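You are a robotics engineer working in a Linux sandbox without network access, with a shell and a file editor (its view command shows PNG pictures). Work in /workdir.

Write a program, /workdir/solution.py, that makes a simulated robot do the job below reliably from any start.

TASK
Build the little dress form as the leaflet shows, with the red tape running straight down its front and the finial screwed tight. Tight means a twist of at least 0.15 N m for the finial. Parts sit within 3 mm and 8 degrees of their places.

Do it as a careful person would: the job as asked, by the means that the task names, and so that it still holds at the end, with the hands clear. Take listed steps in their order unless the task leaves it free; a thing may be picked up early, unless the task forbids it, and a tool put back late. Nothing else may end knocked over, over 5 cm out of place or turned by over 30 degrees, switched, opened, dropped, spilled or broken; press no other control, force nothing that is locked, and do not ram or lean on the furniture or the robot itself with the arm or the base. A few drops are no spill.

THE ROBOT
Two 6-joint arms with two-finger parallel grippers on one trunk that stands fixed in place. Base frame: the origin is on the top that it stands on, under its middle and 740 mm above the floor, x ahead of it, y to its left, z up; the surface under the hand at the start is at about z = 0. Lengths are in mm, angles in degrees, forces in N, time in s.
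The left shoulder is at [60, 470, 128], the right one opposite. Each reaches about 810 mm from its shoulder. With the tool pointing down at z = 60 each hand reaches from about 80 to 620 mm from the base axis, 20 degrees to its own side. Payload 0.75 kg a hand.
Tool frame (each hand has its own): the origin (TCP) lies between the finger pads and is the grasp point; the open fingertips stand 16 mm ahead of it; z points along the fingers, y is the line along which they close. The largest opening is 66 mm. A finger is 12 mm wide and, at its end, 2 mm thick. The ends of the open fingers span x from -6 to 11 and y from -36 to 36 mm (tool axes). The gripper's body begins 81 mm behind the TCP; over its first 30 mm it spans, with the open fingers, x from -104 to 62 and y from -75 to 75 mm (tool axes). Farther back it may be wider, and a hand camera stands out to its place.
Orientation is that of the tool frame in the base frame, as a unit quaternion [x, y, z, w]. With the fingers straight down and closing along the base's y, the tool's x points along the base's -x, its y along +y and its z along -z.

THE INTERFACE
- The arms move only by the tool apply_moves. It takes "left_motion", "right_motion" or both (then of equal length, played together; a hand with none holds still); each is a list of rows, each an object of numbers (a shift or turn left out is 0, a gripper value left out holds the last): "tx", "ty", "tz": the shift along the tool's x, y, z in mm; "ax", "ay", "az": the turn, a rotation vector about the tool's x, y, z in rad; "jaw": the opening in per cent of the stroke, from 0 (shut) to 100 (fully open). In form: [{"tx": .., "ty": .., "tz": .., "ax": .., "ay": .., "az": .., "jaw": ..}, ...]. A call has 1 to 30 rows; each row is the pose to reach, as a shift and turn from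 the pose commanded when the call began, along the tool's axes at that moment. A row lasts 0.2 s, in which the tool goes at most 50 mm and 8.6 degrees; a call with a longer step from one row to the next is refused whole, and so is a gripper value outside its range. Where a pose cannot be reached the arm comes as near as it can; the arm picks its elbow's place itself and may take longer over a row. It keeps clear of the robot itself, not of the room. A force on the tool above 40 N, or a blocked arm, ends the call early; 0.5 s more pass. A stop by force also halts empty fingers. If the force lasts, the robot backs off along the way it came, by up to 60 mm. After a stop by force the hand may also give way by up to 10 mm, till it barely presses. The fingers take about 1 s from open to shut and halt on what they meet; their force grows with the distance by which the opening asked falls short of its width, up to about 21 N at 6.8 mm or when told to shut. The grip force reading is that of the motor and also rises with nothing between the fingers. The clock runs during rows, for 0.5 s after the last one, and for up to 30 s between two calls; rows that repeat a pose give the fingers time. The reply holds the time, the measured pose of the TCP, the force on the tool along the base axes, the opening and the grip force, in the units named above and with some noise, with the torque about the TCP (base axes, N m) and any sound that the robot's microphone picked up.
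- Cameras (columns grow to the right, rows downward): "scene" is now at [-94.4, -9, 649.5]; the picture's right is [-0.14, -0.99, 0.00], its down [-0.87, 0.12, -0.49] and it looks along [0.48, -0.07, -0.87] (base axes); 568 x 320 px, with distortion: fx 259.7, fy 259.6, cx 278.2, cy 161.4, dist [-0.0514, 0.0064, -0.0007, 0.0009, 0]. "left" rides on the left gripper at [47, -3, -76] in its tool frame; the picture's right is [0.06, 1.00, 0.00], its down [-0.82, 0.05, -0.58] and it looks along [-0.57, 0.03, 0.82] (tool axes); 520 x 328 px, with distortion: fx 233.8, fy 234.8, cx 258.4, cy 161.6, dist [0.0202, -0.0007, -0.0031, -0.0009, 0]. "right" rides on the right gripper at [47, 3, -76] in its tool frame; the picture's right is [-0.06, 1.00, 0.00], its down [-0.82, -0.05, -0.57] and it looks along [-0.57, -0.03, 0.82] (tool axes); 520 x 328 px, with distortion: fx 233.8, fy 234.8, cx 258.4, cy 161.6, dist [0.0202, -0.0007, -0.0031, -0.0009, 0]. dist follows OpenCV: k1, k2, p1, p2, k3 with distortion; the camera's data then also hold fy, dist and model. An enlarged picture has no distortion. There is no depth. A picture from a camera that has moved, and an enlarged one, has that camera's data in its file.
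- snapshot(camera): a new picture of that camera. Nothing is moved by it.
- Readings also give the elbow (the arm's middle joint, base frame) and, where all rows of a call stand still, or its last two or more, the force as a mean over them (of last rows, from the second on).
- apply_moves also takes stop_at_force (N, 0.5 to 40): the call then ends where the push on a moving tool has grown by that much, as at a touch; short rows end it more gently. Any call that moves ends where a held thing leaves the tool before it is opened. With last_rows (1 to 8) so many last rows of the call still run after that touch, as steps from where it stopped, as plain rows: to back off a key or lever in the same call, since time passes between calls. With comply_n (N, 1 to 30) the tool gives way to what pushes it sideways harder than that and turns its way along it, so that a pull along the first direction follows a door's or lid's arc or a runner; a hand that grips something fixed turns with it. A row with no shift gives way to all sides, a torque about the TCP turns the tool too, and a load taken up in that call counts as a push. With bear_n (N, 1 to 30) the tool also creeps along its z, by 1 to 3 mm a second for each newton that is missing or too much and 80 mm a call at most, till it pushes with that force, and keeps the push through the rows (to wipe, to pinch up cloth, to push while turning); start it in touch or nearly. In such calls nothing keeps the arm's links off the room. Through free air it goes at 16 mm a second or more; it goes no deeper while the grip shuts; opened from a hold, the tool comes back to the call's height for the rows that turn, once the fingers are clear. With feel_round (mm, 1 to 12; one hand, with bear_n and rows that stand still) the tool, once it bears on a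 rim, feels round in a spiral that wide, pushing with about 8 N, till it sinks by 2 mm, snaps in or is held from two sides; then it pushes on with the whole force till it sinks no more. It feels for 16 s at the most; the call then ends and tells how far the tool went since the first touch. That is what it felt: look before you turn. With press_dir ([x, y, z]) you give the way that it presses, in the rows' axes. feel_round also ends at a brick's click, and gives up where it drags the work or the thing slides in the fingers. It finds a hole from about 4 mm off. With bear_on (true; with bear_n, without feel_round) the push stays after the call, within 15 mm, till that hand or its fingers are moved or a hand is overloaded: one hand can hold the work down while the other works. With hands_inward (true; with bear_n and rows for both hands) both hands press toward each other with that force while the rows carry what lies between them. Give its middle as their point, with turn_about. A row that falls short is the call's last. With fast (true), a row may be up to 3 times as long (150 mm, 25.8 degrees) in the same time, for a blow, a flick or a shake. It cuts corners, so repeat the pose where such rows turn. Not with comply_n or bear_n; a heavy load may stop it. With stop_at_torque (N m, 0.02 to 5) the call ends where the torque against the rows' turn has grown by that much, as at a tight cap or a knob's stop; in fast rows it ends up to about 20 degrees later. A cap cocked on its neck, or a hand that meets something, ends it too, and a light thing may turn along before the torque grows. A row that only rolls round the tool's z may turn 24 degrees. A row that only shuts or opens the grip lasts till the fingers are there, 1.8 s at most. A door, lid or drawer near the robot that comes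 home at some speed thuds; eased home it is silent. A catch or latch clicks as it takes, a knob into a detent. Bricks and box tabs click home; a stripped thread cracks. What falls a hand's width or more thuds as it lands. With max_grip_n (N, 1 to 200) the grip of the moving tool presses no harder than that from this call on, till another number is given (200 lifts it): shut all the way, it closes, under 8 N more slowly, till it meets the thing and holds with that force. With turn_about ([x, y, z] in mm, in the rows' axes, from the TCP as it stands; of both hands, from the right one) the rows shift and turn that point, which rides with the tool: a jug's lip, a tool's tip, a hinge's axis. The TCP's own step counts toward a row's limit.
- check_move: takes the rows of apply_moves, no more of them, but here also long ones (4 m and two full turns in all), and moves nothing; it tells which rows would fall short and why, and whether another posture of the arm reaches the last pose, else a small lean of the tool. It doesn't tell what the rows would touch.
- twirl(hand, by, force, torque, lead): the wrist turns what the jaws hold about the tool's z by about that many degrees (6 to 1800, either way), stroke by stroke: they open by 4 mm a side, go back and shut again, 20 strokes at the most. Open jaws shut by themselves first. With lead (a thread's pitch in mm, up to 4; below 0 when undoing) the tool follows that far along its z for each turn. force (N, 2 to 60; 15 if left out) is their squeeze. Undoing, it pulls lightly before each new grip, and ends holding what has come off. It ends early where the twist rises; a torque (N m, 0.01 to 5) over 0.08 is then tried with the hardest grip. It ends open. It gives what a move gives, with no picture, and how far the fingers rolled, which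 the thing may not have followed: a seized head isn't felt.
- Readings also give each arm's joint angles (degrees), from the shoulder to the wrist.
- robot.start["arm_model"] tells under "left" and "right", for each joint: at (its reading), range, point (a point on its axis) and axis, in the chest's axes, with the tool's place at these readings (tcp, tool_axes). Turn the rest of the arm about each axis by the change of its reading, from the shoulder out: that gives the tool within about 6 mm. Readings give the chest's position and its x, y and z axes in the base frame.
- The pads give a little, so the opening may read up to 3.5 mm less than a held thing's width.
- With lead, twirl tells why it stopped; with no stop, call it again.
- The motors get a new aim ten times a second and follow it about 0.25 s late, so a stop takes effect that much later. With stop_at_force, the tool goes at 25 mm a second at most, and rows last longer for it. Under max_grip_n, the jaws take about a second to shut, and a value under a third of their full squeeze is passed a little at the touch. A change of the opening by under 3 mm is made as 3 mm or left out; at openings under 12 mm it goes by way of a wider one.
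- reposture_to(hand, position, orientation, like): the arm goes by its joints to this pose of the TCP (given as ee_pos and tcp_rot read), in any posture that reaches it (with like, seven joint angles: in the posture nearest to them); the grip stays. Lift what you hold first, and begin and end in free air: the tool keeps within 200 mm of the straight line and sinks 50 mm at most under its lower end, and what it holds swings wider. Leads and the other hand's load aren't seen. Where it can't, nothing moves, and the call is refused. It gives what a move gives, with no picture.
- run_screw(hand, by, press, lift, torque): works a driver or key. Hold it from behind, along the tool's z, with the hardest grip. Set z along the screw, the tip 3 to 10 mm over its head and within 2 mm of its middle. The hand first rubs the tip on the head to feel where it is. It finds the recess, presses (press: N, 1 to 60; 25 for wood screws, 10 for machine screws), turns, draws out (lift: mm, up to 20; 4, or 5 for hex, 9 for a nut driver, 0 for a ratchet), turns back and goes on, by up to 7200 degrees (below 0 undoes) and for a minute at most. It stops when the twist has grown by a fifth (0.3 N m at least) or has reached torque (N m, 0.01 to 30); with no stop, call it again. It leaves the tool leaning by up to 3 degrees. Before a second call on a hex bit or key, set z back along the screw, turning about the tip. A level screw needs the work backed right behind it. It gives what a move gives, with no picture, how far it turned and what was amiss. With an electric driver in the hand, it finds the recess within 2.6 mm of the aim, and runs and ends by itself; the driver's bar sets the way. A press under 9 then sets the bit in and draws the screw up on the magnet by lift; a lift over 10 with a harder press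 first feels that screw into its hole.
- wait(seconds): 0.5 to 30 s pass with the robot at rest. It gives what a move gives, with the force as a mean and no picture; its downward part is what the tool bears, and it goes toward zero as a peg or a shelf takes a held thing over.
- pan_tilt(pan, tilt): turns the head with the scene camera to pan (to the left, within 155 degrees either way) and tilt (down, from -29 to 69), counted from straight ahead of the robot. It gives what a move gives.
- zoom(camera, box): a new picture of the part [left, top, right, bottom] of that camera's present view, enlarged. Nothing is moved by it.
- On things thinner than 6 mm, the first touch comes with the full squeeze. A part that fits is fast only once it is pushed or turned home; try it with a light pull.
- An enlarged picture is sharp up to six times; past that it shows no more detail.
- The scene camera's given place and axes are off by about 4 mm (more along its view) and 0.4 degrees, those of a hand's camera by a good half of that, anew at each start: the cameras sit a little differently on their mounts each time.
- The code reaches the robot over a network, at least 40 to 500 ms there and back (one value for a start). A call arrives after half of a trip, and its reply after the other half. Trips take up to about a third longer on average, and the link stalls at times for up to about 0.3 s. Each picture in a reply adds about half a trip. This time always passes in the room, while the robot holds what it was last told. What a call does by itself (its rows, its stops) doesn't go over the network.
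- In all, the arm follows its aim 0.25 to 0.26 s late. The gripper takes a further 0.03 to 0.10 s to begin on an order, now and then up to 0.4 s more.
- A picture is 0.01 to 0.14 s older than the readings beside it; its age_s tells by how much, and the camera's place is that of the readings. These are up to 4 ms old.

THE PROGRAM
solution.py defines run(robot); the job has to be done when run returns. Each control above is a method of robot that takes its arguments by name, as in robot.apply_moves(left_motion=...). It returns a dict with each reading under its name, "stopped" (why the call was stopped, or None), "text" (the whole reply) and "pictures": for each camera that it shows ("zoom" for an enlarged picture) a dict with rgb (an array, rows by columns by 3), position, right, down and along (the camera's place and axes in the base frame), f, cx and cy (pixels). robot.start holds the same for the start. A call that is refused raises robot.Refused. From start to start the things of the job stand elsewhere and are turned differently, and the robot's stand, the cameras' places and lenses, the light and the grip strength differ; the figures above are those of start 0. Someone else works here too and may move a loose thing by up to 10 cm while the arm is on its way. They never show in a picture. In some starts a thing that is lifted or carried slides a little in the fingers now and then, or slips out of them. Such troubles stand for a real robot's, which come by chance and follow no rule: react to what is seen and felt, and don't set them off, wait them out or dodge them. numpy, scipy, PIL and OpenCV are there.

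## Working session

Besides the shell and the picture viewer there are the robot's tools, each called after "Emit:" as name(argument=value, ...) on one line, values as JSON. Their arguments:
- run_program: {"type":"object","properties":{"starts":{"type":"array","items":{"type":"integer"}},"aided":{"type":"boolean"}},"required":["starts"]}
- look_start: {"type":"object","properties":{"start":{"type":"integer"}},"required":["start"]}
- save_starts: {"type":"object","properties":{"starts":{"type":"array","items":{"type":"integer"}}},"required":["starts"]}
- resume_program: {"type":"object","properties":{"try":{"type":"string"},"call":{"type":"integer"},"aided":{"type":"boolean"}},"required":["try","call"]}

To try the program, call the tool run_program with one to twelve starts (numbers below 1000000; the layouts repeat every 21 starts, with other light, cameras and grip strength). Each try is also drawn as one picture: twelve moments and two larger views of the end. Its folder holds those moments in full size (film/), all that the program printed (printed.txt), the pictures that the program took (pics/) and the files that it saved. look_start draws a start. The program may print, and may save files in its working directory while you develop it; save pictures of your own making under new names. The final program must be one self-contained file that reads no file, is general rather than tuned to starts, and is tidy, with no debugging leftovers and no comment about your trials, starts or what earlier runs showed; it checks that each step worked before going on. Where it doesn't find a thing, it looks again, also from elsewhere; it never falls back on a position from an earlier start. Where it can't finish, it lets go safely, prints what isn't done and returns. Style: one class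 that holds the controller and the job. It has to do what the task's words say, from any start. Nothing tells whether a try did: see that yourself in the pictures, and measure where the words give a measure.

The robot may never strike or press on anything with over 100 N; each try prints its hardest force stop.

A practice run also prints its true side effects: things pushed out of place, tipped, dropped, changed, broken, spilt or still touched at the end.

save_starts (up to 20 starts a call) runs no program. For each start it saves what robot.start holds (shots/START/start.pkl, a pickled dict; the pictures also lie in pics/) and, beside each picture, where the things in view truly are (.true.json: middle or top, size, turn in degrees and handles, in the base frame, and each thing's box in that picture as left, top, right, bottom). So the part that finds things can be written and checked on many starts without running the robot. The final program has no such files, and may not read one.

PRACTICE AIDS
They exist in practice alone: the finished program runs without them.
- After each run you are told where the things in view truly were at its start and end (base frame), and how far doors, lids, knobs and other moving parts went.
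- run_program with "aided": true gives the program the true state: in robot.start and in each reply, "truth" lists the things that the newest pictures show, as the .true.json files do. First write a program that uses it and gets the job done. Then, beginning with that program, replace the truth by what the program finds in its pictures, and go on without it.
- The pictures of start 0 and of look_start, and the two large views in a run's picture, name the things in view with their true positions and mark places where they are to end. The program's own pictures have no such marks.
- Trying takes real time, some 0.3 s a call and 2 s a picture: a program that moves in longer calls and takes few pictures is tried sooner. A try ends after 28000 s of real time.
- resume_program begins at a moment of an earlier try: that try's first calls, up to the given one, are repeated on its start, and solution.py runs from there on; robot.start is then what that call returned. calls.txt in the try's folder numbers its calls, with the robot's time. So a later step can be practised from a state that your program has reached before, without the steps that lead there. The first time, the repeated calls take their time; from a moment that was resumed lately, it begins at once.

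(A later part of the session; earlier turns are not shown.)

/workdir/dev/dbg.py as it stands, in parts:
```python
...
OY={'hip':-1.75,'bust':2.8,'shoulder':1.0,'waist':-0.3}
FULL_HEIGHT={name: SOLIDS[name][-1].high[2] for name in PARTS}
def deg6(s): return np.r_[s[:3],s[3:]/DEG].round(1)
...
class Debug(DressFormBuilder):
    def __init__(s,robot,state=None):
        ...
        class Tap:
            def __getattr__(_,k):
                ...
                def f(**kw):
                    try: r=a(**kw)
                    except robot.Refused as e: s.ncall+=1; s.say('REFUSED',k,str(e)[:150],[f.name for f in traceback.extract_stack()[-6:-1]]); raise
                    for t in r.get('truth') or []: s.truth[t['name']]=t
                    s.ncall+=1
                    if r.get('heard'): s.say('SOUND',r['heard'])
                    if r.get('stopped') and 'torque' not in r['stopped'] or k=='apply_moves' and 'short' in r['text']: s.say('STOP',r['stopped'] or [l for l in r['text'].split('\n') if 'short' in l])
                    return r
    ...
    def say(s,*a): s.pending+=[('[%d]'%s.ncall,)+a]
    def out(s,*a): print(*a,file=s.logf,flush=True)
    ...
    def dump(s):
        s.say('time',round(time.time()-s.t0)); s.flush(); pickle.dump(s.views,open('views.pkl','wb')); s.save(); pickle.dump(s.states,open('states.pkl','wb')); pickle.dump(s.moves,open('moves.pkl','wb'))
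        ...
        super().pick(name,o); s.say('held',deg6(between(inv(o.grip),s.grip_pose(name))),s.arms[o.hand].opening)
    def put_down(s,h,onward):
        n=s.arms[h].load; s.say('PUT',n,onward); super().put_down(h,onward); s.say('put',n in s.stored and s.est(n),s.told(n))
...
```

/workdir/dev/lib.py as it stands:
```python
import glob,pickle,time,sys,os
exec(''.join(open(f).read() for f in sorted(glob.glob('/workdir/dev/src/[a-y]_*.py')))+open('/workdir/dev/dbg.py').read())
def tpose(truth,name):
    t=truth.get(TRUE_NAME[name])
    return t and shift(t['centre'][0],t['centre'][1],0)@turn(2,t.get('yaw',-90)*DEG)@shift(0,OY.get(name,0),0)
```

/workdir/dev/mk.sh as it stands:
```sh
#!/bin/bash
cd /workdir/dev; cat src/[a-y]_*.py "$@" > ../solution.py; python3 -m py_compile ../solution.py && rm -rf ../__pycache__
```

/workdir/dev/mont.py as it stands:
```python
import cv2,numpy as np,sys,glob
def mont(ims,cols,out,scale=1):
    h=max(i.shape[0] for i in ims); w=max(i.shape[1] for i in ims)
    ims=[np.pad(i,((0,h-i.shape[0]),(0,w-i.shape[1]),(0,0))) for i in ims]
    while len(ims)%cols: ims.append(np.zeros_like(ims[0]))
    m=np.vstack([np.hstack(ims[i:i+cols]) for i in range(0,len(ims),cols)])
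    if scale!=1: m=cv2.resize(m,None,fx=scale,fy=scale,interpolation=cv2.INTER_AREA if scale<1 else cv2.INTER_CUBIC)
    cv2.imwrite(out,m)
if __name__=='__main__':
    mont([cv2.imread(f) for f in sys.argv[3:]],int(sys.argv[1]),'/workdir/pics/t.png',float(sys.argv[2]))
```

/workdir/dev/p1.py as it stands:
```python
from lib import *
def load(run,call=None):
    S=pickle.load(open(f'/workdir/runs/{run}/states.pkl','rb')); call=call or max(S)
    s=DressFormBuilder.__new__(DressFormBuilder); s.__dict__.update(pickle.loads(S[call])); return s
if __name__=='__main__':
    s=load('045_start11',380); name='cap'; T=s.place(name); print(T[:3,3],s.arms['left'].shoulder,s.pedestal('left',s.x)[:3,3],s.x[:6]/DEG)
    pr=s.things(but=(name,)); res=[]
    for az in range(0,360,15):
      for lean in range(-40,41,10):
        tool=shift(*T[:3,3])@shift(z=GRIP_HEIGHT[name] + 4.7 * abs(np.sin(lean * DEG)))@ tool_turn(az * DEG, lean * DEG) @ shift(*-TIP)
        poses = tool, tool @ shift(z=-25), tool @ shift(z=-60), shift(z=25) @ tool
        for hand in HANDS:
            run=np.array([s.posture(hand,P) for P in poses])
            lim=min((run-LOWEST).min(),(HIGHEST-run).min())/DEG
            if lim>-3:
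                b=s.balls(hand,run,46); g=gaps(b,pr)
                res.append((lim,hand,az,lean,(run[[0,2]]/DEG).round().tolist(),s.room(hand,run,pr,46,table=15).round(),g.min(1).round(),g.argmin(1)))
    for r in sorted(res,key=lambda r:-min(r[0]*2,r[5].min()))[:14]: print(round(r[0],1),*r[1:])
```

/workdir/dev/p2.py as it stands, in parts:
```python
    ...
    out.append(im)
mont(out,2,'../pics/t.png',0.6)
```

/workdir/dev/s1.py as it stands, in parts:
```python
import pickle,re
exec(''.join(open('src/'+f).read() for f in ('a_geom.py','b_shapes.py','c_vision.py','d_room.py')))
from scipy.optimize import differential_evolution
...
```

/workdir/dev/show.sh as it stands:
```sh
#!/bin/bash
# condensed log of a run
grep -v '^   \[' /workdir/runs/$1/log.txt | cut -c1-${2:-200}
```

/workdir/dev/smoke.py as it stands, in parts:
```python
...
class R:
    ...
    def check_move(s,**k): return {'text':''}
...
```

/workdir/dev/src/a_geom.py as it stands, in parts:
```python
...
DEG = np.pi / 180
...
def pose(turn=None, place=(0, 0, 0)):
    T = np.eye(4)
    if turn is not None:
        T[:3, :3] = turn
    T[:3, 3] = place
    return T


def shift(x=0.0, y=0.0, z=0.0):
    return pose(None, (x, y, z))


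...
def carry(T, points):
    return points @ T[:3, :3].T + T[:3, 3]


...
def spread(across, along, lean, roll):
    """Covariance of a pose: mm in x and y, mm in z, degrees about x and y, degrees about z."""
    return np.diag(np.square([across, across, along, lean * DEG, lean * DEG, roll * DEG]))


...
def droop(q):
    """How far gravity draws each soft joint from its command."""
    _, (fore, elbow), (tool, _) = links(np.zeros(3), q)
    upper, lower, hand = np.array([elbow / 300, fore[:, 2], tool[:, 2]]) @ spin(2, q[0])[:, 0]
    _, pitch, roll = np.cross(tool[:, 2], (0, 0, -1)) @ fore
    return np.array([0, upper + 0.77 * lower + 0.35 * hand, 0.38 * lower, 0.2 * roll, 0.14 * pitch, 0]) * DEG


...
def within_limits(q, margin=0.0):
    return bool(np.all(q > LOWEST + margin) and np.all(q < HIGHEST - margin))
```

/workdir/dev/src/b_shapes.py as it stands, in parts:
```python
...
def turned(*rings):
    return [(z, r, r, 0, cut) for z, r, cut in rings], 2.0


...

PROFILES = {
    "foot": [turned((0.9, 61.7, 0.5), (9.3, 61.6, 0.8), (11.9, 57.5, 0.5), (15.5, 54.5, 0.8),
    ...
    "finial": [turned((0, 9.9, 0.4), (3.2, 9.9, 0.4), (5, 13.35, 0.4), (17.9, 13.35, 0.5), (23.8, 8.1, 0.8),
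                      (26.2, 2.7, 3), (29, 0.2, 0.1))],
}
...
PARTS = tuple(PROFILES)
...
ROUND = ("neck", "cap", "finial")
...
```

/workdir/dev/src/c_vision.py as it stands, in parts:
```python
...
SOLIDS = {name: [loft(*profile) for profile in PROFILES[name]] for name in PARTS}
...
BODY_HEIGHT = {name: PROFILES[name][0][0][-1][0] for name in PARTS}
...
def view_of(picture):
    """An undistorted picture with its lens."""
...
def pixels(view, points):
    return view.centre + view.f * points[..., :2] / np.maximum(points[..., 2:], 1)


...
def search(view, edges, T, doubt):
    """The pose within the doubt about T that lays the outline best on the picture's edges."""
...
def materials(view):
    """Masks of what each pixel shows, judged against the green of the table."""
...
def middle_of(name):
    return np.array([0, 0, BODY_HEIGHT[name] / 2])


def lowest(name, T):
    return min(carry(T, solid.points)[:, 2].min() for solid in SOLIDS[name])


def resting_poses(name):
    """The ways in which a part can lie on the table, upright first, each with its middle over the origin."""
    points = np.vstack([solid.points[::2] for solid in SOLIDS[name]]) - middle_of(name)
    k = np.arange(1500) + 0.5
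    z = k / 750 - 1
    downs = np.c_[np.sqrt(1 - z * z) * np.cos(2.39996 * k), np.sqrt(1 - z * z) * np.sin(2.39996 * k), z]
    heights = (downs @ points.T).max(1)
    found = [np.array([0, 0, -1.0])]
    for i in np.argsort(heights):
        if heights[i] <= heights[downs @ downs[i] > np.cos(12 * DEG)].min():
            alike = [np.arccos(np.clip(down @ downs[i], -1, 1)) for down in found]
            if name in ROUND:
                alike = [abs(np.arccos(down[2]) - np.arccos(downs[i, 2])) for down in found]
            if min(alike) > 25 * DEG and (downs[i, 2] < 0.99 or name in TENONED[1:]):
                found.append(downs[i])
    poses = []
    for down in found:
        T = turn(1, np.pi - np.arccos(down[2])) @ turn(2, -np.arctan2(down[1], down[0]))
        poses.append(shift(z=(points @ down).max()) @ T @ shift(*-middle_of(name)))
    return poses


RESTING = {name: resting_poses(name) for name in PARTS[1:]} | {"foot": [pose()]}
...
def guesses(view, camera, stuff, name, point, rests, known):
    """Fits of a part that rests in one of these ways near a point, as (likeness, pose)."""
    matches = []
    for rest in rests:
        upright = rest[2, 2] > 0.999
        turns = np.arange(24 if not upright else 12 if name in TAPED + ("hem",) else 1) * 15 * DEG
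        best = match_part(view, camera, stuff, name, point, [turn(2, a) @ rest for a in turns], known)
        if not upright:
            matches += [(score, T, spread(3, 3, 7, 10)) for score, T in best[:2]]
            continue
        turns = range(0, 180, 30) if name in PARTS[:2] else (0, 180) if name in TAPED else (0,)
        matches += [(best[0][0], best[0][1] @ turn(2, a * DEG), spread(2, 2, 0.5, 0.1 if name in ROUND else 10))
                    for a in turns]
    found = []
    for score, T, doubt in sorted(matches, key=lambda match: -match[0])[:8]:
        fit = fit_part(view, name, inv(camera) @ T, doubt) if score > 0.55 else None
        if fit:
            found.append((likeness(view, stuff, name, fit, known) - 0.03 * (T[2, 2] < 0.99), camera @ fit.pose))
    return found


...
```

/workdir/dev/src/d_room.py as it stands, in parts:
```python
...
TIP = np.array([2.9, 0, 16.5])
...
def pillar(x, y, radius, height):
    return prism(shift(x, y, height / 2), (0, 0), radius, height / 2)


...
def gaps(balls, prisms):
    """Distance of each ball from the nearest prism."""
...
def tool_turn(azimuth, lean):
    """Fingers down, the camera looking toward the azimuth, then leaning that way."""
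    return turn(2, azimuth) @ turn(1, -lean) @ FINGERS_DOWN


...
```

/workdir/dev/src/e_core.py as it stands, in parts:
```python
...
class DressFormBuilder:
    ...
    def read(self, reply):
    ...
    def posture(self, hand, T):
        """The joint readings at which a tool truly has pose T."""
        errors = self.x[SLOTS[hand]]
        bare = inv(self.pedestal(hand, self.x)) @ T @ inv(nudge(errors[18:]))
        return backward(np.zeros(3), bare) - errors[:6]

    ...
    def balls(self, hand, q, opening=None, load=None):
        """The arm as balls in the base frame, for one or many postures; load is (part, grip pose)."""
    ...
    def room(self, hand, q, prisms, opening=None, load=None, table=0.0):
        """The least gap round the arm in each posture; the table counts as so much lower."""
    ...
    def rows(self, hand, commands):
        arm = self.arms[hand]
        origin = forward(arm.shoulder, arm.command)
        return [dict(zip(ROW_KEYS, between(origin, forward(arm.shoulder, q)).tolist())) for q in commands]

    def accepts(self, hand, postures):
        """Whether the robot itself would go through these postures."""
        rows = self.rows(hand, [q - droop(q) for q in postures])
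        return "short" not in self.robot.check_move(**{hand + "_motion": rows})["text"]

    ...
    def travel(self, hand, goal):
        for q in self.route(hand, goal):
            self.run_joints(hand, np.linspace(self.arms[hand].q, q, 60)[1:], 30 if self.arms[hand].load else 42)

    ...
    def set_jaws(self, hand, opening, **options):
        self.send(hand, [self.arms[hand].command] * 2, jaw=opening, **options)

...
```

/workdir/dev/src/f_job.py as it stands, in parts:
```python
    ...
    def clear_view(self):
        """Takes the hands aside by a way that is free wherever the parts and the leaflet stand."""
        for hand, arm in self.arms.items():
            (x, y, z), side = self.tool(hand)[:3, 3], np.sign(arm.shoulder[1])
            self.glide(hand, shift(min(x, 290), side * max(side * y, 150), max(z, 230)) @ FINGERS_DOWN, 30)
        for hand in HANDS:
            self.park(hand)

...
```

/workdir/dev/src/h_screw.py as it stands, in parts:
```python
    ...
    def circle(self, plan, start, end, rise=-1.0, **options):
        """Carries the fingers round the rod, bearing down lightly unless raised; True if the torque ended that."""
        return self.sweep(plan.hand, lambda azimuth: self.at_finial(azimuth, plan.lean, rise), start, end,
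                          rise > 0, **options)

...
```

Emit:
run_program(starts=[3,5,7,8,10,13], aided=true)

```text
start 3: the program ran to its end; ended at 593 s after 405 calls; force stops 0; side effects: none; picture: runs/047_start3/film.png
truly, at the start (base frame, mm): turned column middle [247.0, 211.0, 32.0], turned -164.0 degrees; hem plate middle [3.0, -173.0, 14.0], turned 78.0 degrees; hip section middle [345.0, -90.0, 30.0], turned 148.0 degrees; waist section middle [138.0, -238.0, 26.0], turned 137.0 degrees; bust section middle [124.0, 134.0, 25.0], turned -21.0 degrees; shoulder section middle [351.0, -385.0, 33.0], turned 94.0 degrees; neck piece middle [73.0, -327.0, 9.0], turned -179.0 degrees; neck cap middle [341.0, 68.0, 5.0], turned 111.0 degrees; finial middle [61.0, 289.0, 15.0], turned -166.0 degrees; leaflet middle [498.0, 201.0, 133.0], turned -85.0 degrees; iron foot middle [180.0, -50.0, 17.0], turned -90.0 degrees
truly, at the end (base frame, mm): turned column middle [247.0, 211.0, 32.0], turned -164.0 degrees; hem plate middle [116.0, -176.0, 14.0], turned 143.0 degrees; hip section middle [345.0, -90.0, 30.0], turned 148.0 degrees; waist section middle [183.0, -292.0, 26.0], turned 152.0 degrees; bust section middle [150.0, 127.0, 25.0], turned 94.0 degrees; shoulder section middle [278.0, -177.0, 33.0], turned -109.0 degrees; neck piece middle [73.0, -327.0, 9.0], turned -179.0 degrees; neck cap middle [243.0, 80.0, 5.0], turned -149.0 degrees; finial middle [89.0, 239.0, 16.0], turned 78.0 degrees; leaflet middle [498.0, 201.0, 133.0], turned -85.0 degrees

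start 5: the program ran to its end; ended at 513 s after 283 calls; force stops 0; side effects: none; picture: runs/047_start5/film.png
truly, at the start (base frame, mm): turned column middle [320.0, 204.0, 32.0], turned 141.0 degrees; hem plate middle [19.0, -140.0, 14.0], turned 166.0 degrees; hip section middle [196.0, 198.0, 30.0], turned -171.0 degrees; waist section middle [252.0, -397.0, 26.0], turned -32.0 degrees; bust section middle [330.0, 53.0, 25.0], turned 30.0 degrees; shoulder section middle [190.0, -286.0, 33.0], turned 61.0 degrees; neck piece middle [25.0, -338.0, 9.0], turned -142.0 degrees; neck cap middle [116.0, 222.0, 5.0], turned 92.0 degrees; finial middle [100.0, 119.0, 15.0], turned -141.0 degrees; iron foot middle [180.0, -50.0, 17.0], turned -90.0 degrees; leaflet middle [505.0, 184.0, 133.0], turned -87.0 degrees
truly, at the end (base frame, mm): turned column middle [283.0, -174.0, 32.0], turned -135.0 degrees; hem plate middle [102.0, -272.0, 14.0], turned 45.0 degrees; hip section middle [209.0, 102.0, 30.0], turned 37.0 degrees; waist section middle [109.0, -169.0, 26.0], turned -57.0 degrees; bust section middle [189.0, 319.0, 25.0], turned -179.0 degrees; shoulder section middle [190.0, -286.0, 33.0], turned 61.0 degrees; neck piece middle [25.0, -338.0, 9.0], turned -142.0 degrees; neck cap middle [116.0, 222.0, 5.0], turned 92.0 degrees; finial middle [100.0, 119.0, 15.0], turned -141.0 degrees; leaflet middle [505.0, 184.0, 133.0], turned -87.0 degrees

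start 7: the program ran to its end; ended at 436 s after 284 calls; force stops 0; side effects: none; picture: runs/047_start7/film.png
truly, at the start (base frame, mm): turned column middle [291.0, -98.0, 32.0], turned 112.0 degrees; hem plate middle [137.0, -200.0, 14.0], turned 177.0 degrees; hip section middle [125.0, 151.0, 30.0], turned 172.0 degrees; waist section middle [266.0, -292.0, 26.0], turned -162.0 degrees; bust section middle [266.0, 176.0, 25.0], turned 100.0 degrees; shoulder section middle [12.0, -123.0, 33.0], turned -33.0 degrees; neck piece middle [171.0, -303.0, 9.0], turned -100.0 degrees; neck cap middle [240.0, 305.0, 5.0], turned -38.0 degrees; finial middle [258.0, 366.0, 15.0], turned 113.0 degrees; leaflet middle [471.0, 200.0, 133.0], turned -94.0 degrees; iron foot middle [180.0, -50.0, 17.0], turned -90.0 degrees
truly, at the end (base frame, mm): turned column middle [259.0, -178.0, 32.0], turned 119.0 degrees; hem plate middle [137.0, -212.0, 14.0], turned 105.0 degrees; hip section middle [86.0, 109.0, 30.0], turned 33.0 degrees; waist section middle [266.0, -292.0, 26.0], turned -162.0 degrees; bust section middle [266.0, 176.0, 25.0], turned 100.0 degrees; shoulder section middle [-2.0, -185.0, 33.0], turned -29.0 degrees; neck piece middle [176.0, 91.0, 9.0], turned -43.0 degrees; neck cap middle [223.0, 21.0, 5.0], turned -94.0 degrees; finial middle [258.0, 366.0, 15.0], turned 113.0 degrees; leaflet middle [471.0, 200.0, 133.0], turned -94.0 degrees

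start 8: the program ran to its end; ended at 621 s after 375 calls; force stops 0; side effects: none; picture: runs/047_start8/film.png
truly, at the start (base frame, mm): turned column middle [156.0, 282.0, 32.0], turned 134.0 degrees; hem plate middle [39.0, -305.0, 14.0], turned -56.0 degrees; hip section middle [333.0, 61.0, 30.0], turned 169.0 degrees; waist section middle [142.0, -201.0, 26.0], turned 124.0 degrees; bust section middle [273.0, 188.0, 25.0], turned -99.0 degrees; shoulder section middle [342.0, -396.0, 33.0], turned 112.0 degrees; neck piece middle [307.0, -145.0, 9.0], turned -41.0 degrees; neck cap middle [3.0, 249.0, 5.0], turned 60.0 degrees; finial middle [175.0, 119.0, 15.0], turned -148.0 degrees; iron foot middle [180.0, -50.0, 17.0], turned -90.0 degrees; leaflet middle [509.0, 116.0, 133.0], turned -88.0 degrees
truly, at the end (base frame, mm): turned column middle [185.0, -299.0, 32.0], turned 97.0 degrees; hem plate middle [39.0, -305.0, 14.0], turned -56.0 degrees; hip section middle [265.0, 38.0, 30.0], turned -143.0 degrees; waist section middle [110.0, -171.0, 26.0], turned 51.0 degrees; bust section middle [273.0, 188.0, 25.0], turned -99.0 degrees; shoulder section middle [280.0, -128.0, 33.0], turned -10.0 degrees; neck piece middle [125.0, 86.0, 9.0], turned 24.0 degrees; neck cap middle [3.0, 249.0, 5.0], turned 60.0 degrees; finial middle [229.0, -214.0, 15.0], turned -21.0 degrees

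start 10: the program ran to its end; ended at 575 s after 375 calls; force stops 0; side effects: none; picture: runs/047_start10/film.png
truly, at the start (base frame, mm): turned column middle [280.0, 226.0, 32.0], turned 126.0 degrees; hem plate middle [123.0, -326.0, 14.0], turned -44.0 degrees; hip section middle [150.0, 295.0, 30.0], turned 4.0 degrees; waist section middle [59.0, -122.0, 26.0], turned 134.0 degrees; bust section middle [184.0, 190.0, 25.0], turned -109.0 degrees; shoulder section middle [273.0, -76.0, 33.0], turned -99.0 degrees; neck piece middle [169.0, -107.0, 9.0], turned -99.0 degrees; neck cap middle [45.0, 318.0, 5.0], turned -66.0 degrees; finial middle [265.0, 418.0, 15.0], turned -86.0 degrees; iron foot middle [180.0, 50.0, 17.0], turned -90.0 degrees; leaflet middle [446.0, 210.0, 133.0], turned -84.0 degrees
truly, at the end (base frame, mm): turned column middle [260.0, 210.0, 32.0], turned -108.0 degrees; hem plate middle [197.0, -216.0, 14.0], turned 13.0 degrees; hip section middle [150.0, 295.0, 30.0], turned 4.0 degrees; waist section middle [71.0, -159.0, 26.0], turned 111.0 degrees; bust section middle [98.0, 182.0, 25.0], turned -132.0 degrees; shoulder section middle [273.0, -76.0, 33.0], turned -99.0 degrees; neck piece middle [103.0, -54.0, 9.0], turned 40.0 degrees; neck cap middle [45.0, 318.0, 5.0], turned -66.0 degrees; finial middle [256.0, 306.0, 15.0], turned 149.0 degrees; leaflet middle [446.0, 210.0, 133.0], turned -84.0 degrees

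start 13: the program ran to its end; ended at 415 s after 305 calls; force stops 0; side effects: none; picture: runs/047_start13/film.png
truly, at the start (base frame, mm): turned column middle [260.0, 275.0, 32.0], turned 3.0 degrees; hem plate middle [259.0, -257.0, 14.0], turned -80.0 degrees; hip section middle [63.0, 290.0, 30.0], turned 84.0 degrees; waist section middle [109.0, -318.0, 26.0], turned -100.0 degrees; bust section middle [287.0, 143.0, 25.0], turned -63.0 degrees; shoulder section middle [243.0, -427.0, 33.0], turned 95.0 degrees; neck piece middle [374.0, -54.0, 9.0], turned -148.0 degrees; neck cap middle [247.0, 390.0, 5.0], turned 32.0 degrees; finial middle [111.0, 121.0, 15.0], turned 37.0 degrees; leaflet middle [498.0, 211.0, 133.0], turned -88.0 degrees
truly, at the end (base frame, mm): turned column middle [279.0, 25.0, 32.0], turned -180.0 degrees; hem plate middle [259.0, -257.0, 14.0], turned -80.0 degrees; hip section middle [63.0, 290.0, 30.0], turned 84.0 degrees; waist section middle [116.0, -166.0, 26.0], turned -120.0 degrees; bust section middle [195.0, 77.0, 25.0], turned -41.0 degrees; shoulder section middle [243.0, -427.0, 33.0], turned 95.0 degrees; neck piece middle [154.0, -306.0, 9.0], turned -121.0 degrees; neck cap middle [189.0, 203.0, 5.0], turned -106.0 degrees; finial middle [181.0, 151.0, 15.0], turned 59.0 degrees; leaflet middle [498.0, 211.0, 133.0], turned -88.0 degrees
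```

```bash
cd /workdir/dev; for s in 3 5 7 8 10 13; do echo "=== $s"; ./show.sh 047_start$s 150 | sed -n '/=====/,$p' | python3 -c "
import sys,re
for blk in sys.stdin.read().split('=====')[1:]:
    L=blk.split('\n')
    if re.search(r'UP \w+ 0 .*, 0\)',blk) and 'SETBACK' not in blk: print(L[0],'ok',end=';'); continue
    print('\n#',L[0]); print('\n'.join(l for l in L[1:] if re.search('SETBACK|STOP|REFUSED|put|dropped|UP|adopt|grip|Error',l)))
"; done
```

```text
=== 3
 cap ok; bust ok; shoulder ok; hem ok; waist ok;
#  finial
[238] grip finial left 0.4 66 0 q [-90. -17. 152.   1.  45.  46.]
[268] dropped ([91.0, 206.0, 12.0], 154.0, 130)
[272] adopt finial [ 86.6 205.3  13.5 162.3  97.2] ([91.0, 206.0, 12.0], 154.0, 130)
[272] grip finial left 8.0 66 80 q [-90.   8. 125.  10.  63.  15.]
[303] put False ([103.0, 232.0, 12.0], -119.0, 130)
[307] adopt finial [ 95.7 234.1  12.3 150.4 134.2] ([103.0, 232.0, 12.0], -119.0, 130)
[307] grip finial left 10.7 66 100 q [-111.  -12.  158.   68.   39. -101.]
[310] SETBACK the finial is not where it was ['run', 'work', 'pick', 'pick']
[323] grip finial left 10.3 66 110 q [-85. -15. 152.  12.  29. -26.]
[328] SETBACK the finial is not where it was ['run', 'work', 'pick', 'pick']
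[340] grip finial left 11.0 66 110 q [-98. -10. 148.  33.  40. 117.]
[371] put False ([90.0, 237.0, 12.0], -72.0, 130)
[375] adopt finial [ 86.2 236.3  14.6  99.6  79.9] ([90.0, 237.0, 12.0], -72.0, 130)
[375] grip finial left 1.5 66 20 q [-118.   21.  132.   44.   79. -162.]
[405] put False ([89.0, 239.0, 16.0], 78.0, 57)
=== 5
 hip ok; bust ok;
#  neck
[127] grip neck right 1.9 66 10 q [107. -19. 154.  -2.  56. 168.]
[129] SETBACK the arm does not reach the neck ['run', 'work', 'pick', 'pick']

#  column
[141] grip column left 0.0 66 0 q [-46.  10. 109.  -0.  60.  -8.]
[172] dropped ([273.0, 184.0, 17.0], 161.0, 91)
[177] adopt column [271.2 185.6  16.8 163.1  90.8] ([273.0, 184.0, 17.0], 161.0, 91)
[177] grip column left 6.2 66 70 q [ -61.   20.  107.   14.   69. -144.]
[207] put False ([283.0, -174.0, 32.0], -135.0, 0)
[212] adopt column [ 283.6 -172.5   31.5   44.9    0. ] ([283.0, -174.0, 32.0], -135.0, 0)
[212] UP column 1 ([283.0, -174.0, 32.0], -135.0, 0)
 waist ok; hem ok;=== 7

#  cap
[54] grip cap left 0.7 66 0 q [-42.  -4. 139.   1.  46. -88.]
[86] dropped ([223.0, 21.0, 5.0], -94.0, 180)
[90] adopt cap [220.8  20.7   4.5   0.    0. ] ([223.0, 21.0, 5.0], -94.0, 180)
[90] UP cap 0 ([223.0, 21.0, 5.0], -94.0, 180)
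 hem ok; hip ok;
#  column
[163] grip column right 0.0 66 0 q [ 58.  21.  92.   1.  68. -53.]
[194] dropped ([310.0, -178.0, 17.0], -117.0, 91)
[199] adopt column [ 306.2 -179.    16.3   62.7   91.6] ([310.0, -178.0, 17.0], -117.0, 91)
[199] grip column right 2.4 66 30 q [  27.   40.   91.   46.   95. -143.]
[229] put False ([259.0, -178.0, 32.0], 119.0, 0)
[234] adopt column [ 255.8 -178.1   31.5  117.9    0.1] ([259.0, -178.0, 32.0], 119.0, 0)
[234] UP column 1 ([259.0, -178.0, 32.0], 119.0, 0)
 neck ok;
#  shoulder
[269] grip shoulder right 0.0 66 0 q [ 97.   7. 116.   1.  57. 160.]
[272] SETBACK the shoulder is not where it was ['run', 'work', 'pick', 'pick']
=== 8

#  finial
[58] grip finial left 0.4 66 0 q [-70.  14. 113.  -0.  55. -95.]
[90] dropped ([77.0, 86.0, 12.0], 48.0, 130)
[94] adopt finial [ 80.3  87.3  12.5 136.2 130.5] ([77.0, 86.0, 12.0], 48.0, 130)
[95] adopt waist [  99.2 -170.7   25.5  122.7    0. ] ([97.0, -172.0, 26.0], 123.0, 0)
[95] grip finial left 8.5 66 90 q [-77.   5. 139. -97.  20. 117.]
[126] put False ([135.0, 81.0, 13.0], -132.0, 90)
[130] adopt finial [ 138.7   83.    13.3 -132.3   90.2] ([135.0, 81.0, 13.0], -132.0, 90)
[130] grip finial right 4.6 66 50 q [  69.   39.   82.   48.   54. -102.]
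[159] put False ([229.0, -214.0, 15.0], -21.0, 0)
[163] adopt finial [ 231.9 -212.9   14.5    0.     0. ] ([229.0, -214.0, 15.0], -21.0, 0)
[163] UP finial 2 ([229.0, -214.0, 15.0], -21.0, 0)
 hip ok; waist ok;
#  column
[234] grip column left 0.0 66 0 q [-60. -18. 141.  -0.  60.  -8.]
[264] dropped ([143.0, 77.0, 17.0], 139.0, 91)
[269] adopt column [145.7  78.8  16.8 -40.9  91.6] ([143.0, 77.0, 17.0], 139.0, 91)
[269] grip column right 5.2 66 60 q [ 87.  33.  87. -32.  41.  56.]
[299] put False ([185.0, -299.0, 32.0], 97.0, 0)
[304] adopt column [ 186.4 -298.3   31.5   96.6    0. ] ([185.0, -299.0, 32.0], 97.0, 0)
[304] UP column 1 ([185.0, -299.0, 32.0], 97.0, 0)
 neck ok; shoulder ok;=== 10
 hem ok; bust ok;
#  finial
[128] grip finial left 0.4 66 0 q [-15. -11. 146.   2.  44. -44.]
[159] dropped ([222.0, 127.0, 12.0], -73.0, 130)
[163] adopt finial [220.1 130.1  12.5  69.1 130.1] ([222.0, 127.0, 12.0], -73.0, 130)
[163] grip finial left 14.9 40.7 110 q [-51.  11. 123. -41.  44. 145.]
[194] put False ([198.0, 178.0, 13.0], 29.0, 90)
[198] adopt finial [196.8 180.9  13.3  28.9  91.2] ([198.0, 178.0, 13.0], 29.0, 90)
[198] grip finial left 6.8 66 70 q [-64.  -1. 139.  -3.  21.   1.]
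[227] put False ([256.0, 306.0, 15.0], 149.0, 0)
[231] adopt finial [254.4 308.5  14.5   0.1   0. ] ([256.0, 306.0, 15.0], 149.0, 0)
[231] UP finial 2 ([256.0, 306.0, 15.0], 149.0, 0)
 waist ok;
#  column
[266] grip column left 0.0 66 0 q [-48.   3. 119.   2.  58.   3.]
[297] dropped ([211.0, 194.0, 17.0], 20.0, 91)
[302] adopt column [209.5 196.9  16.9 120.3  90.8] ([211.0, 194.0, 17.0], 20.0, 91)
[302] grip column left 5.5 66 60 q [ -78.   -0.  141.   55.   32. -101.]
[333] put False ([260.0, 210.0, 32.0], -108.0, 0)
[338] adopt column [258.5 212.6  31.5  73.3   0. ] ([260.0, 210.0, 32.0], -108.0, 0)
[338] UP column 1 ([260.0, 210.0, 32.0], -108.0, 0)
 neck ok;=== 13
 cap ok; waist ok; neck ok;
#  column
[161] grip column left 0.0 66 0 q [-43.  -6. 129.  -3.  56. -46.]
[192] dropped ([230.0, 310.0, 17.0], 178.0, 91)
[197] adopt column [227.2 313.1  16.5 126.9  91.3] ([230.0, 310.0, 17.0], 178.0, 91)
[197] grip column left 5.6 66 50 q [ -79.   -8.  158.   65.   47. -117.]
[228] put False ([279.0, 25.0, 32.0], -180.0, 0)
[233] adopt column [277.2  28.   31.5 179.3   0. ] ([279.0, 25.0, 32.0], -180.0, 0)
[233] UP column 1 ([279.0, 25.0, 32.0], -180.0, 0)
 bust ok; finial ok;
```

```bash
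cd /workdir/dev; R=../runs/047_start3; sed -n '/\[268\] dropped/,$p' $R/log.txt | grep -E 'finial:' | cut -c1-130; grep 'identify.*cap:0.[6-9]' ../runs/047_start7/log.txt
```

```text
   [272] v 127 scene recover finial:0.80/60/0
[272] identify v127 [ 87. 207.] finial:0.79/-0.1 finial:0.51/1.0 finial:0.45/-0.9 finial:0.35/-0.9
   [275] v 128 left recover finial:0.58/33/1
   [277] v 129 left recover finial:0.53/41/inf finial:0.66/52/13
   [279] v 130 left recover finial:0.47/44/inf finial:0.57/54/2
   [287] v 131 left recover finial:0.79/45/24
   [290] v 132 left recover finial:0.94/70/4
   [307] v 135 scene recover finial:0.68/56/1
[307] identify v135 [ 96. 232.] finial:0.67/-0.7 finial:0.64/-0.3 finial:0.63/0.3 finial:0.53/-0.8
   [310] v 136 left recover finial:0.39/23/inf finial:0.54/32/inf
   [322] v 145 scene recover finial:0.63/56/3
   [326] v 147 left recover finial:0.56/36/2
   [328] v 148 left recover finial:0.43/33/inf finial:0.47/39/inf
   [339] v 157 scene recover finial:0.65/57/0
   [344] v 159 left recover finial:0.54/37/inf finial:0.69/47/5
   [346] v 160 left recover finial:0.54/48/inf finial:0.69/61/3
   [348] v 161 left recover finial:0.53/56/inf finial:0.63/63/2
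   [355] v 162 left recover finial:0.73/48/1
   [358] v 163 left recover finial:0.63/46/16
   [375] v 166 scene recover finial:0.70/55/1
[375] identify v166 [ 88. 237.] finial:0.73/0.1 finial:0.70/-0.8 finial:0.67/0.0 finial:0.44/-0.7
   [378] v 167 left recover finial:0.71/41/3
   [380] v 168 left recover finial:0.64/43/8
   [382] v 169 left recover finial:0.55/43/inf finial:0.60/45/1
   [389] v 170 left recover finial:0.74/36/1
   [393] v 171 left recover finial:0.62/32/1
[12] identify v5 [233. 297.] cap:0.96/1.0 neck:0.17/1.0
[90] identify v44 [216.  21.] cap:0.88/1.0 cap:0.45/-0.2 cap:0.37/0.2
```

```bash
cd /workdir/dev; cat > crop.py <<'E'
"""crop.py COLS SIZE name RUN:n ... -> crops round the part's last fit"""
from lib import *
from mont import mont
cols,size,name=int(sys.argv[1]),int(sys.argv[2]),sys.argv[3]; out=[]; cache={}
for a in sys.argv[4:]:
    if a in PARTS: name=a; continue
    if ':' in a: run,a=a.split(':')
    if run not in cache: cache[run]=pickle.load(open(f'../runs/{run}/views.pkl','rb'))
    v=cache[run][int(a)]; im=cv2.imdecode(v.jpg,1)[:,:,::-1]; f=[f for f in v.fits if f.name==name][-1]
    c=pixels(v,carry(f.pose,middle_of(name))); h=v.f/f.pose[2,3]*(max(SOLIDS[name][0].high[0],BODY_HEIGHT[name]/2)+14); k=size/2/h
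    im=cv2.warpAffine(np.ascontiguousarray(im),np.array([[k,0,size/2-k*c[0]],[0,k,size/2-k*c[1]]]),(size,size),flags=cv2.INTER_CUBIC)
    for g in v.fits:
        if g is f or g.name!=name:
            for p in g.at: cv2.circle(im,tuple(int(x) for x in ((p-c)*k+size/2)*16),16,(255,0,255) if g.surprise<30 else (0,0,255),-1,cv2.LINE_AA,4)
    cv2.putText(im,'%s %s %.2f'%(a,v.camera,f.share),(3,14),0,0.5,(0,255,255),1); out.append(im)
mont(out,cols,'../pics/t.png')
E
python3 crop.py 5 250 finial 047_start3:127 128 130 135 136 161 166 169 cap 047_start7:5 44
```

```text
(no output)
```

View /workdir/pics/t.png

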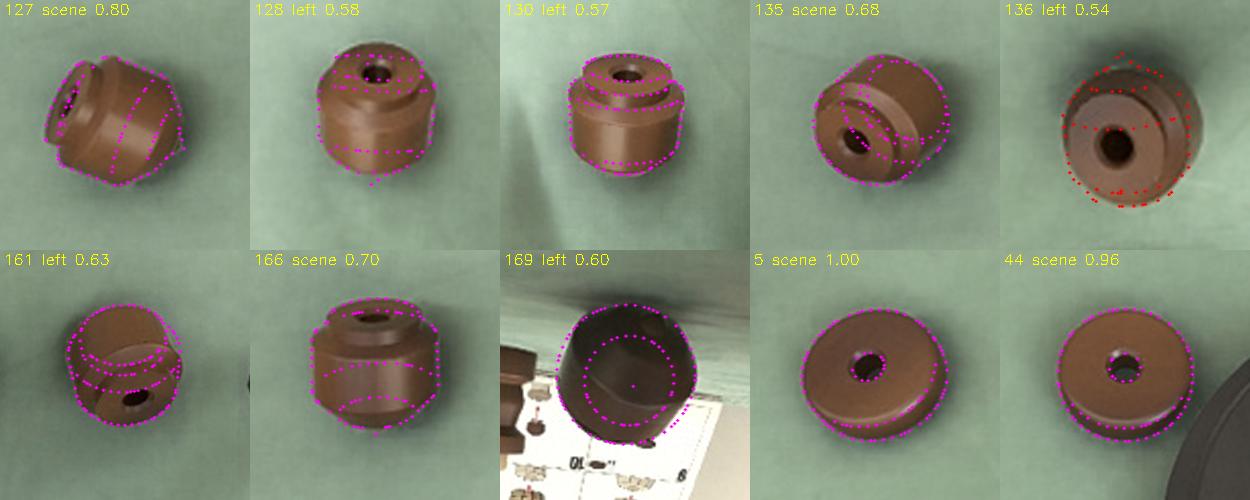

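```bash
cd /workdir/dev; cat > ed.py <<'E'
def sub(f,a,b):
    f=f if f.startswith('dbg') else 'src/'+f
    s=open(f).read(); assert s.count(a)==1,(f,a,s.count(a)); open(f,'w').write(s.replace(a,b))
E
python3 - <<'E'
from ed import sub
sub('a_geom.py' if 'PROFILES = {' in open('src/a_geom.py').read() else 'b_shapes.py','''(26.2, 2.7, 3), (29, 0.2, 0.1))],''','''(26.2, 2.7, 3), (29, 0.2, 0.1)), turned((-0.05, 3.6, 0), (0, 3.6, 0))],''')
sub('dbg.py','SOLIDS[name][-1].high[2]','max(o.high[2] for o in SOLIDS[name])')
sub('c_vision.py','''            matches += [(score, T, spread(3, 3, 7, 10)) for score, T in best[:2]]
''','''            matches += [(score, T, spread(2, 2, 6, 6)) for score, T in best[:16 if name in ROUND else 4]]
''')
sub('c_vision.py','''key=lambda match: -match[0])[:8]:''','''key=lambda match: -match[0])[:32 if name in ROUND else 12]:''')
E
cat > p5.py <<'E'
from lib import *
import re
def getview(V,n):
    v=V[n]; w=view_of(dict(rgb=cv2.imdecode(v.jpg,1),f=v.f,cx=v.centre[0],cy=v.centre[1])); w.cam0=v.cam0; w.camera=v.camera; w.fits=v.fits; return w
if __name__=='__main__':
  print({n:[round(np.degrees(np.arccos(T[2,2]))) for T in RESTING[n]] for n in PARTS})
  for run in sys.argv[1:]:
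    V=pickle.load(open(f'../runs/{run}/views.pkl','rb')); L=open(f'../runs/{run}/log.txt').read()
    for name,c,yaw,tilt,n,x,y in re.findall(r'adopt (\w+) .*\((\[.*\]), (\S+), (\d+)\)\n.*identify v(\d+) \[ *(\S+) +(\S+)\]',L):
        if int(tilt)<20: continue
        v=getview(V,int(n)); t=time.time(); st=materials(v)
        g=sorted(guesses(v,v.cam0,st,name,np.array([float(x),float(y),18]),RESTING[name],np.zeros(v.size[::-1],bool)),key=lambda e:-e[0])
        print(run,n,name,tilt,' '.join('%.2f/%d/%d'%(c,np.degrees(np.arccos(T[2,2])),np.degrees(np.arctan2(T[1,2],T[0,2]))) for c,T in g[:6]),'%.1fs'%(time.time()-t))
E
python3 p5.py 047_start3 047_start8 047_start10
```

```text
{'foot': [0], 'column': [0, 92, 92, 91, 92, 91, 91, 92, 91], 'hem': [0, 178, 155, 90, 91], 'hip': [0, 92, 98, 149, 146, 178], 'waist': [0, 94, 90, 142, 144, 178, 154, 154, 95, 95], 'bust': [0, 84, 74, 146, 149, 178, 80, 79], 'shoulder': [0, 108, 109, 131], 'neck': [0, 90], 'cap': [0, 90], 'finial': [0, 146, 90]}
047_start3 127 finial 130 0.80/131/-103 0.80/131/-105 0.78/131/-105 0.78/97/-111 0.75/96/-109 0.60/142/-102 2.8s
047_start3 135 finial 130 0.82/132/-20 0.81/132/-21 0.81/132/-20 0.80/132/-21 0.64/141/-9 0.61/138/-10 2.8s
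047_start3 166 finial 130 0.68/140/168 0.68/85/-168 0.65/134/172 0.63/140/167 0.62/132/173 0.62/88/-170 2.9s
047_start8 46 finial 130 0.78/131/85 0.77/131/84 0.76/131/84 0.71/72/-83 0.69/70/-88 0.69/139/79 2.9s
047_start8 55 finial 90 0.87/90/-41 0.85/90/-42 0.55/92/135 0.54/93/137 0.53/154/3 0.51/150/97 3.0s
047_start8 112 column 91 0.82/91/-131 0.82/91/-131 0.72/92/-131 0.70/92/-131 0.67/92/-131 0.66/92/-131 1.6s
047_start10 79 finial 130 0.85/131/2 0.85/131/3 0.84/131/2 0.83/131/2 0.81/132/4 0.72/76/175 2.6s
047_start10 87 finial 90 0.87/91/119 0.86/90/118 0.86/91/118 0.54/93/-59 0.53/84/-23 0.53/93/-60 2.7s
047_start10 128 column 91 0.82/90/160 0.80/91/160 0.78/91/160 0.77/90/160 0.66/91/160 0.65/91/160 1.6s
```

```bash
cd /workdir/dev; python3 - <<'E'
from ed import sub
sub('c_vision.py','''    points = np.vstack([solid.points[::2] for solid in SOLIDS[name]]) - middle_of(name)
''','''    level, a, b, _ = SOLIDS[name][0].rows.T
    balance = (0, 0, np.average(level, weights=a * b * np.gradient(level)))
    points = np.vstack([solid.points[::2] for solid in SOLIDS[name]]) - balance
''')
sub('c_vision.py','''        poses.append(shift(z=(points @ down).max()) @ T @ shift(*-middle_of(name)))
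''','''        T = T @ shift(*-middle_of(name))
        poses.append(shift(z=-lowest(name, T)) @ T)
''')
E
python3 p5.py 047_start3 047_start8 047_start10
```

```text
{'foot': [0], 'column': [0, 92, 92, 91, 92, 91, 91, 92, 91], 'hem': [0, 178, 155, 90, 91], 'hip': [0, 92, 95, 149, 146, 178], 'waist': [0, 94, 90, 142, 144, 178, 154, 154, 95, 95], 'bust': [0, 84, 74, 146, 149, 178, 80, 79], 'shoulder': [0, 108, 109, 131], 'neck': [0, 90], 'cap': [0, 90], 'finial': [0, 90, 132, 55]}
047_start3 127 finial 130 0.81/131/-104 0.80/130/-104 0.78/97/-111 0.75/96/-109 0.56/51/75 0.53/52/-160 2.8s
047_start3 135 finial 130 0.83/131/-20 0.82/131/-21 0.81/131/-20 0.81/131/-21 0.80/131/-20 0.74/49/-73 2.8s
047_start3 166 finial 130 0.79/129/173 0.76/129/172 0.75/129/171 0.71/130/175 0.67/86/-168 0.67/49/-154 2.8s
047_start8 46 finial 130 0.81/130/84 0.79/131/83 0.78/131/85 0.78/47/-94 0.78/131/84 0.76/131/85 2.8s
047_start8 55 finial 90 0.87/90/-41 0.85/90/-42 0.73/68/-51 0.53/92/134 0.50/29/175 0.50/31/169 2.8s
047_start8 112 column 91 0.82/91/-131 0.82/91/-131 0.72/92/-131 0.70/92/-131 0.67/92/-131 0.66/92/-131 1.6s
047_start10 79 finial 130 0.85/130/2 0.84/130/3 0.84/130/1 0.81/130/2 0.77/50/-177 0.75/66/-179 2.7s
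047_start10 87 finial 90 0.87/91/119 0.86/90/118 0.86/91/118 0.56/62/137 0.50/51/146 0.50/147/56 2.7s
047_start10 128 column 91 0.82/90/160 0.80/91/160 0.79/91/160 0.77/90/160 0.67/91/160 0.65/91/160 1.6s
```

```bash
cd /workdir/dev; cat > p6.py <<'E'
from p1 import *
for run,call,h,name,q in (('047_start5',None,'right','neck',[107,-19,154,-2,56,168]),('045_start12',None,'right','hem',None)):
    s=load(run,call)
    if q is None:
        M=[m for m in pickle.load(open(f'../runs/{run}/moves.pkl','rb')) if m.call==114][0]; q=M.rows[-1]/DEG; print(M.q/DEG,M.opening,q)
    else: q=np.array(q)-droop(np.array(q)*DEG)/DEG
    q=np.array(q)*DEG
    for x in (s.x,0*s.x):
        s.x=x; b=s.balls(h,q,66)[4:]; g=gaps(b,[pillar(60,-470,105,88)]); print(run,g.min().round(1),g.argmin()+4,b[g.argmin()],s.room(h,q,s.furniture[:1],66,table=100))
E
python3 p6.py; grep 'grip hem' ../runs/045_start12/log.txt
```

```text
047_start5 18.8 28 [ -20.18 -347.09   75.81   23.  ] 72.19100702049718
047_start5 15.4 28 [ -18.8  -350.19   77.73   23.  ] 71.6140211952495
[  34.59  -21.24  150.53    5.04   58.72 -148.44] 26.0 [  35.1   -20.26  151.25    5.24   57.1  -148.05]
045_start12 5.6 23 [ 182.07 -415.85   89.15   23.  ] 99.47242837212809
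045_start12 9.6 23 [ 186.06 -414.85   89.6    23.  ] 99.62712101499574
[102] grip hem right 4.3 26.0 10 q [  35.  -20.  151.    5.   57. -149.]
[135] grip hem right 4.4 26.0 10 q [ 34. -19. 151.   5.  56.  30.]
```

```bash
cd /workdir/dev; cat > e21.py <<'E'
def work(s):
    s.clear_view(); h='left'; arm=s.arms[h]; robot=s.robot; out=[]; rng=np.random.default_rng(0)
    s.travel(h,s.posture(h,shift(200,250,200)@tool_turn(-55*DEG,0)))
    for opening in (66,26):
      s.set_jaws(h,opening); n=0
      while n<350:
        c=np.array([60,470,0]) if n<270 else np.zeros(3)
        a=rng.uniform(-2.5,0.3) if c[0] else rng.uniform(-0.8,2.0); z=rng.choice([2,5,17,40,50])
        R=tool_turn(rng.uniform(-np.pi,np.pi),rng.uniform(-35,35)*DEG)@shift(*-TIP)
        run=np.array([s.posture(h,shift(*c+(d*np.cos(a),d*np.sin(a),z))@R) for d in (np.arange(250,105,-6) if c[0] else np.arange(200,55,-6))])
        ok=np.argmin([within_limits(q,2*DEG) for q in run]+[False]); run=run[:ok]
        if ok<10 or np.ptp(run[:,5])>2 or s.room(h,run,s.furniture,table=100).min()>12: continue
        lead=list(np.linspace(arm.q,run[0],6)[1:-1])
        r=robot.check_move(left_motion=s.rows(h,lead+list(run)))['text']; out.append((opening,bool(c[0]),run,r)); n+=1
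    pickle.dump(out,open('chk.pkl','wb'))
E
python3 - <<'E'
from ed import sub
sub('dbg.py','''    def put_down(s,h,onward):''','''    def accepts(s,h,postures):
        r=super().accepts(h,postures)
        if not r: s.say('CHECK',s.text[:150])
        return r
    def put_down(s,h,onward):''')
sub('dbg.py','''                    s.ncall+=1
''','''                    s.ncall+=1; s.text=r.get('text')
''')
E
./mk.sh dbg.py e21.py
```

```text
(no output)
```

Emit:
run_program(starts=[5], aided=true)

```text
start 5: the program ran to its end; ended at 302 s after 707 calls; force stops 0; side effects: none; picture: runs/048_start5/film.png
truly, at the start (base frame, mm): turned column middle [320.0, 204.0, 32.0], turned 141.0 degrees; hem plate middle [19.0, -140.0, 14.0], turned 166.0 degrees; hip section middle [196.0, 198.0, 30.0], turned -171.0 degrees; waist section middle [252.0, -397.0, 26.0], turned -32.0 degrees; bust section middle [330.0, 53.0, 25.0], turned 30.0 degrees; shoulder section middle [190.0, -286.0, 33.0], turned 61.0 degrees; neck piece middle [25.0, -338.0, 9.0], turned -142.0 degrees; neck cap middle [116.0, 222.0, 5.0], turned 92.0 degrees; finial middle [100.0, 119.0, 15.0], turned -141.0 degrees; iron foot middle [180.0, -50.0, 17.0], turned -90.0 degrees; leaflet middle [505.0, 184.0, 133.0], turned -87.0 degrees
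truly, at the end (base frame, mm): turned column middle [320.0, 204.0, 32.0], turned 141.0 degrees; hem plate middle [19.0, -140.0, 14.0], turned 166.0 degrees; hip section middle [196.0, 198.0, 30.0], turned -171.0 degrees; waist section middle [252.0, -397.0, 26.0], turned -32.0 degrees; bust section middle [330.0, 53.0, 25.0], turned 30.0 degrees; shoulder section middle [190.0, -286.0, 33.0], turned 61.0 degrees; neck piece middle [25.0, -338.0, 9.0], turned -142.0 degrees; neck cap middle [116.0, 222.0, 5.0], turned 92.0 degrees; finial middle [100.0, 119.0, 15.0], turned -141.0 degrees; leaflet middle [505.0, 184.0, 133.0], turned -87.0 degrees; iron foot middle [180.0, -50.0, 17.0], turned -90.0 degrees
```

```bash
cd /workdir/dev; cat > p7.py <<'E'
from p1 import *
import re,collections
s=load('048_start5'); o=pickle.load(open('/workdir/runs/048_start5/chk.pkl','rb'))
D=[]; why=collections.Counter()
for op,ped,run,t in o:
    bad=[int(k) for k in re.findall(r'\d+',t.split('(')[0])]; w=t.split(': ')[2].split(';')[0] if bad else 'ok'; first=bad[0]-5 if bad else len(run)
    why[ped,w,first>0]+=1
    if first>0: D.append(Record(op=op,ped=ped,good=run[first-1],bad=run[first] if bad else None))
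if __name__=='__main__':
  print(why)
  for ped in (True,False):
    for op in (66,26):
        d=[x for x in D if x.ped==ped and x.op==op]
        b=np.array([s.room('left',x.bad,s.furniture,op,table=100) for x in d if x.bad is not None]); g=np.array([s.room('left',x.good,s.furniture,op,table=100) for x in d])
        print(ped,op,len(b),'first bad',np.percentile(b,[0,10,50,75,90,97,100]).round() if len(b) else '','last good',np.percentile(g,[0,10,50]).round())
  for x in sorted([x for x in D if x.bad is not None],key=lambda x:-s.room('left',x.bad,s.furniture,x.op,table=100))[:14]:
    b=s.balls('left',x.bad,x.op); g=gaps(b,s.furniture); print(x.ped,x.op,(x.bad/DEG).round(),s.room('left',x.bad,s.furniture,x.op,table=100).round(),g.argmin(),(b[g.argmin()]-[60,470,0,0]).round())
E
python3 p7.py
```

```text
Counter({(True, "the arm would meet the robot's body", True): 479, (False, "the arm would meet the robot's body", True): 133, (True, 'joint 6 at its end (1 is at the shoulder)', False): 48, (False, 'joint 6 at its end (1 is at the shoulder)', False): 14, (True, 'ok', True): 12, (False, 'ok', True): 12, (True, "the arm would meet the robot's body", False): 1, (False, "the arm would meet the robot's body", False): 1})
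True 66 237 first bad [-25.  -7.   2.   6.   9.  12.  16.] last good [-18.  -3.   6.]
True 26 242 first bad [-34.  -8.   0.   5.   9.  11.  15.] last good [-41.  -5.   5.]
False 66 64 first bad [-17. -13.  -8.  -4.  -0.   1.   4.] last good [-11.  -8.  -3.]
False 26 69 first bad [-22. -15.  -8.  -5.  -0.   0.   4.] last good [-17. -10.  -3.]
True 66 [-154.  -39.  160.   23.   38.  -49.] 16.0 28 [-175.  -81.  113.   23.]
True 26 [  8. -19. 154.  -4.  53. 162.] 15.0 15 [128.  65. 114.  31.]
True 26 [-46. -28. 157.   3.  46. 158.] 15.0 17 [ 36. -72. 137.  34.]
True 66 [-69. -19. 154.  -3.  53. 164.] 15.0 28 [  84. -115.   75.   23.]
True 66 [ -88.  -29.  152.    2.   61. -153.] 15.0 22 [ -27. -133.   84.   16.]
True 66 [  6. -21. 148.  -7.  67. 158.] 14.0 27 [131.  34.  83.  16.]
True 26 [-148.   -5.  141.   17.   62.   33.] 13.0 15 [-154.  -84.  117.   31.]
True 66 [ -95.  -13.  151.    9.   56. -157.] 13.0 19 [ -16. -130.    7.    6.]
True 26 [-41. -37. 154.   4.  59. 131.] 13.0 27 [116. -65.  94.  16.]
True 26 [-19. -18. 147.  -9.  71. 160.] 12.0 27 [123. -50.  81.  16.]
True 66 [-102.  -31.  153.    1.   62. -165.] 12.0 22 [ -60. -119.   84.   16.]
True 66 [-100.  -17.  150.   10.   56. -139.] 12.0 23 [ -35. -136.   86.   23.]
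True 66 [-117.  -29.  153.   15.   52.  101.] 12.0 28 [ -13. -133.  109.   23.]
True 66 [-64. -26. 156.   1.  49. 146.] 12.0 28 [  96. -102.   87.   23.]
```

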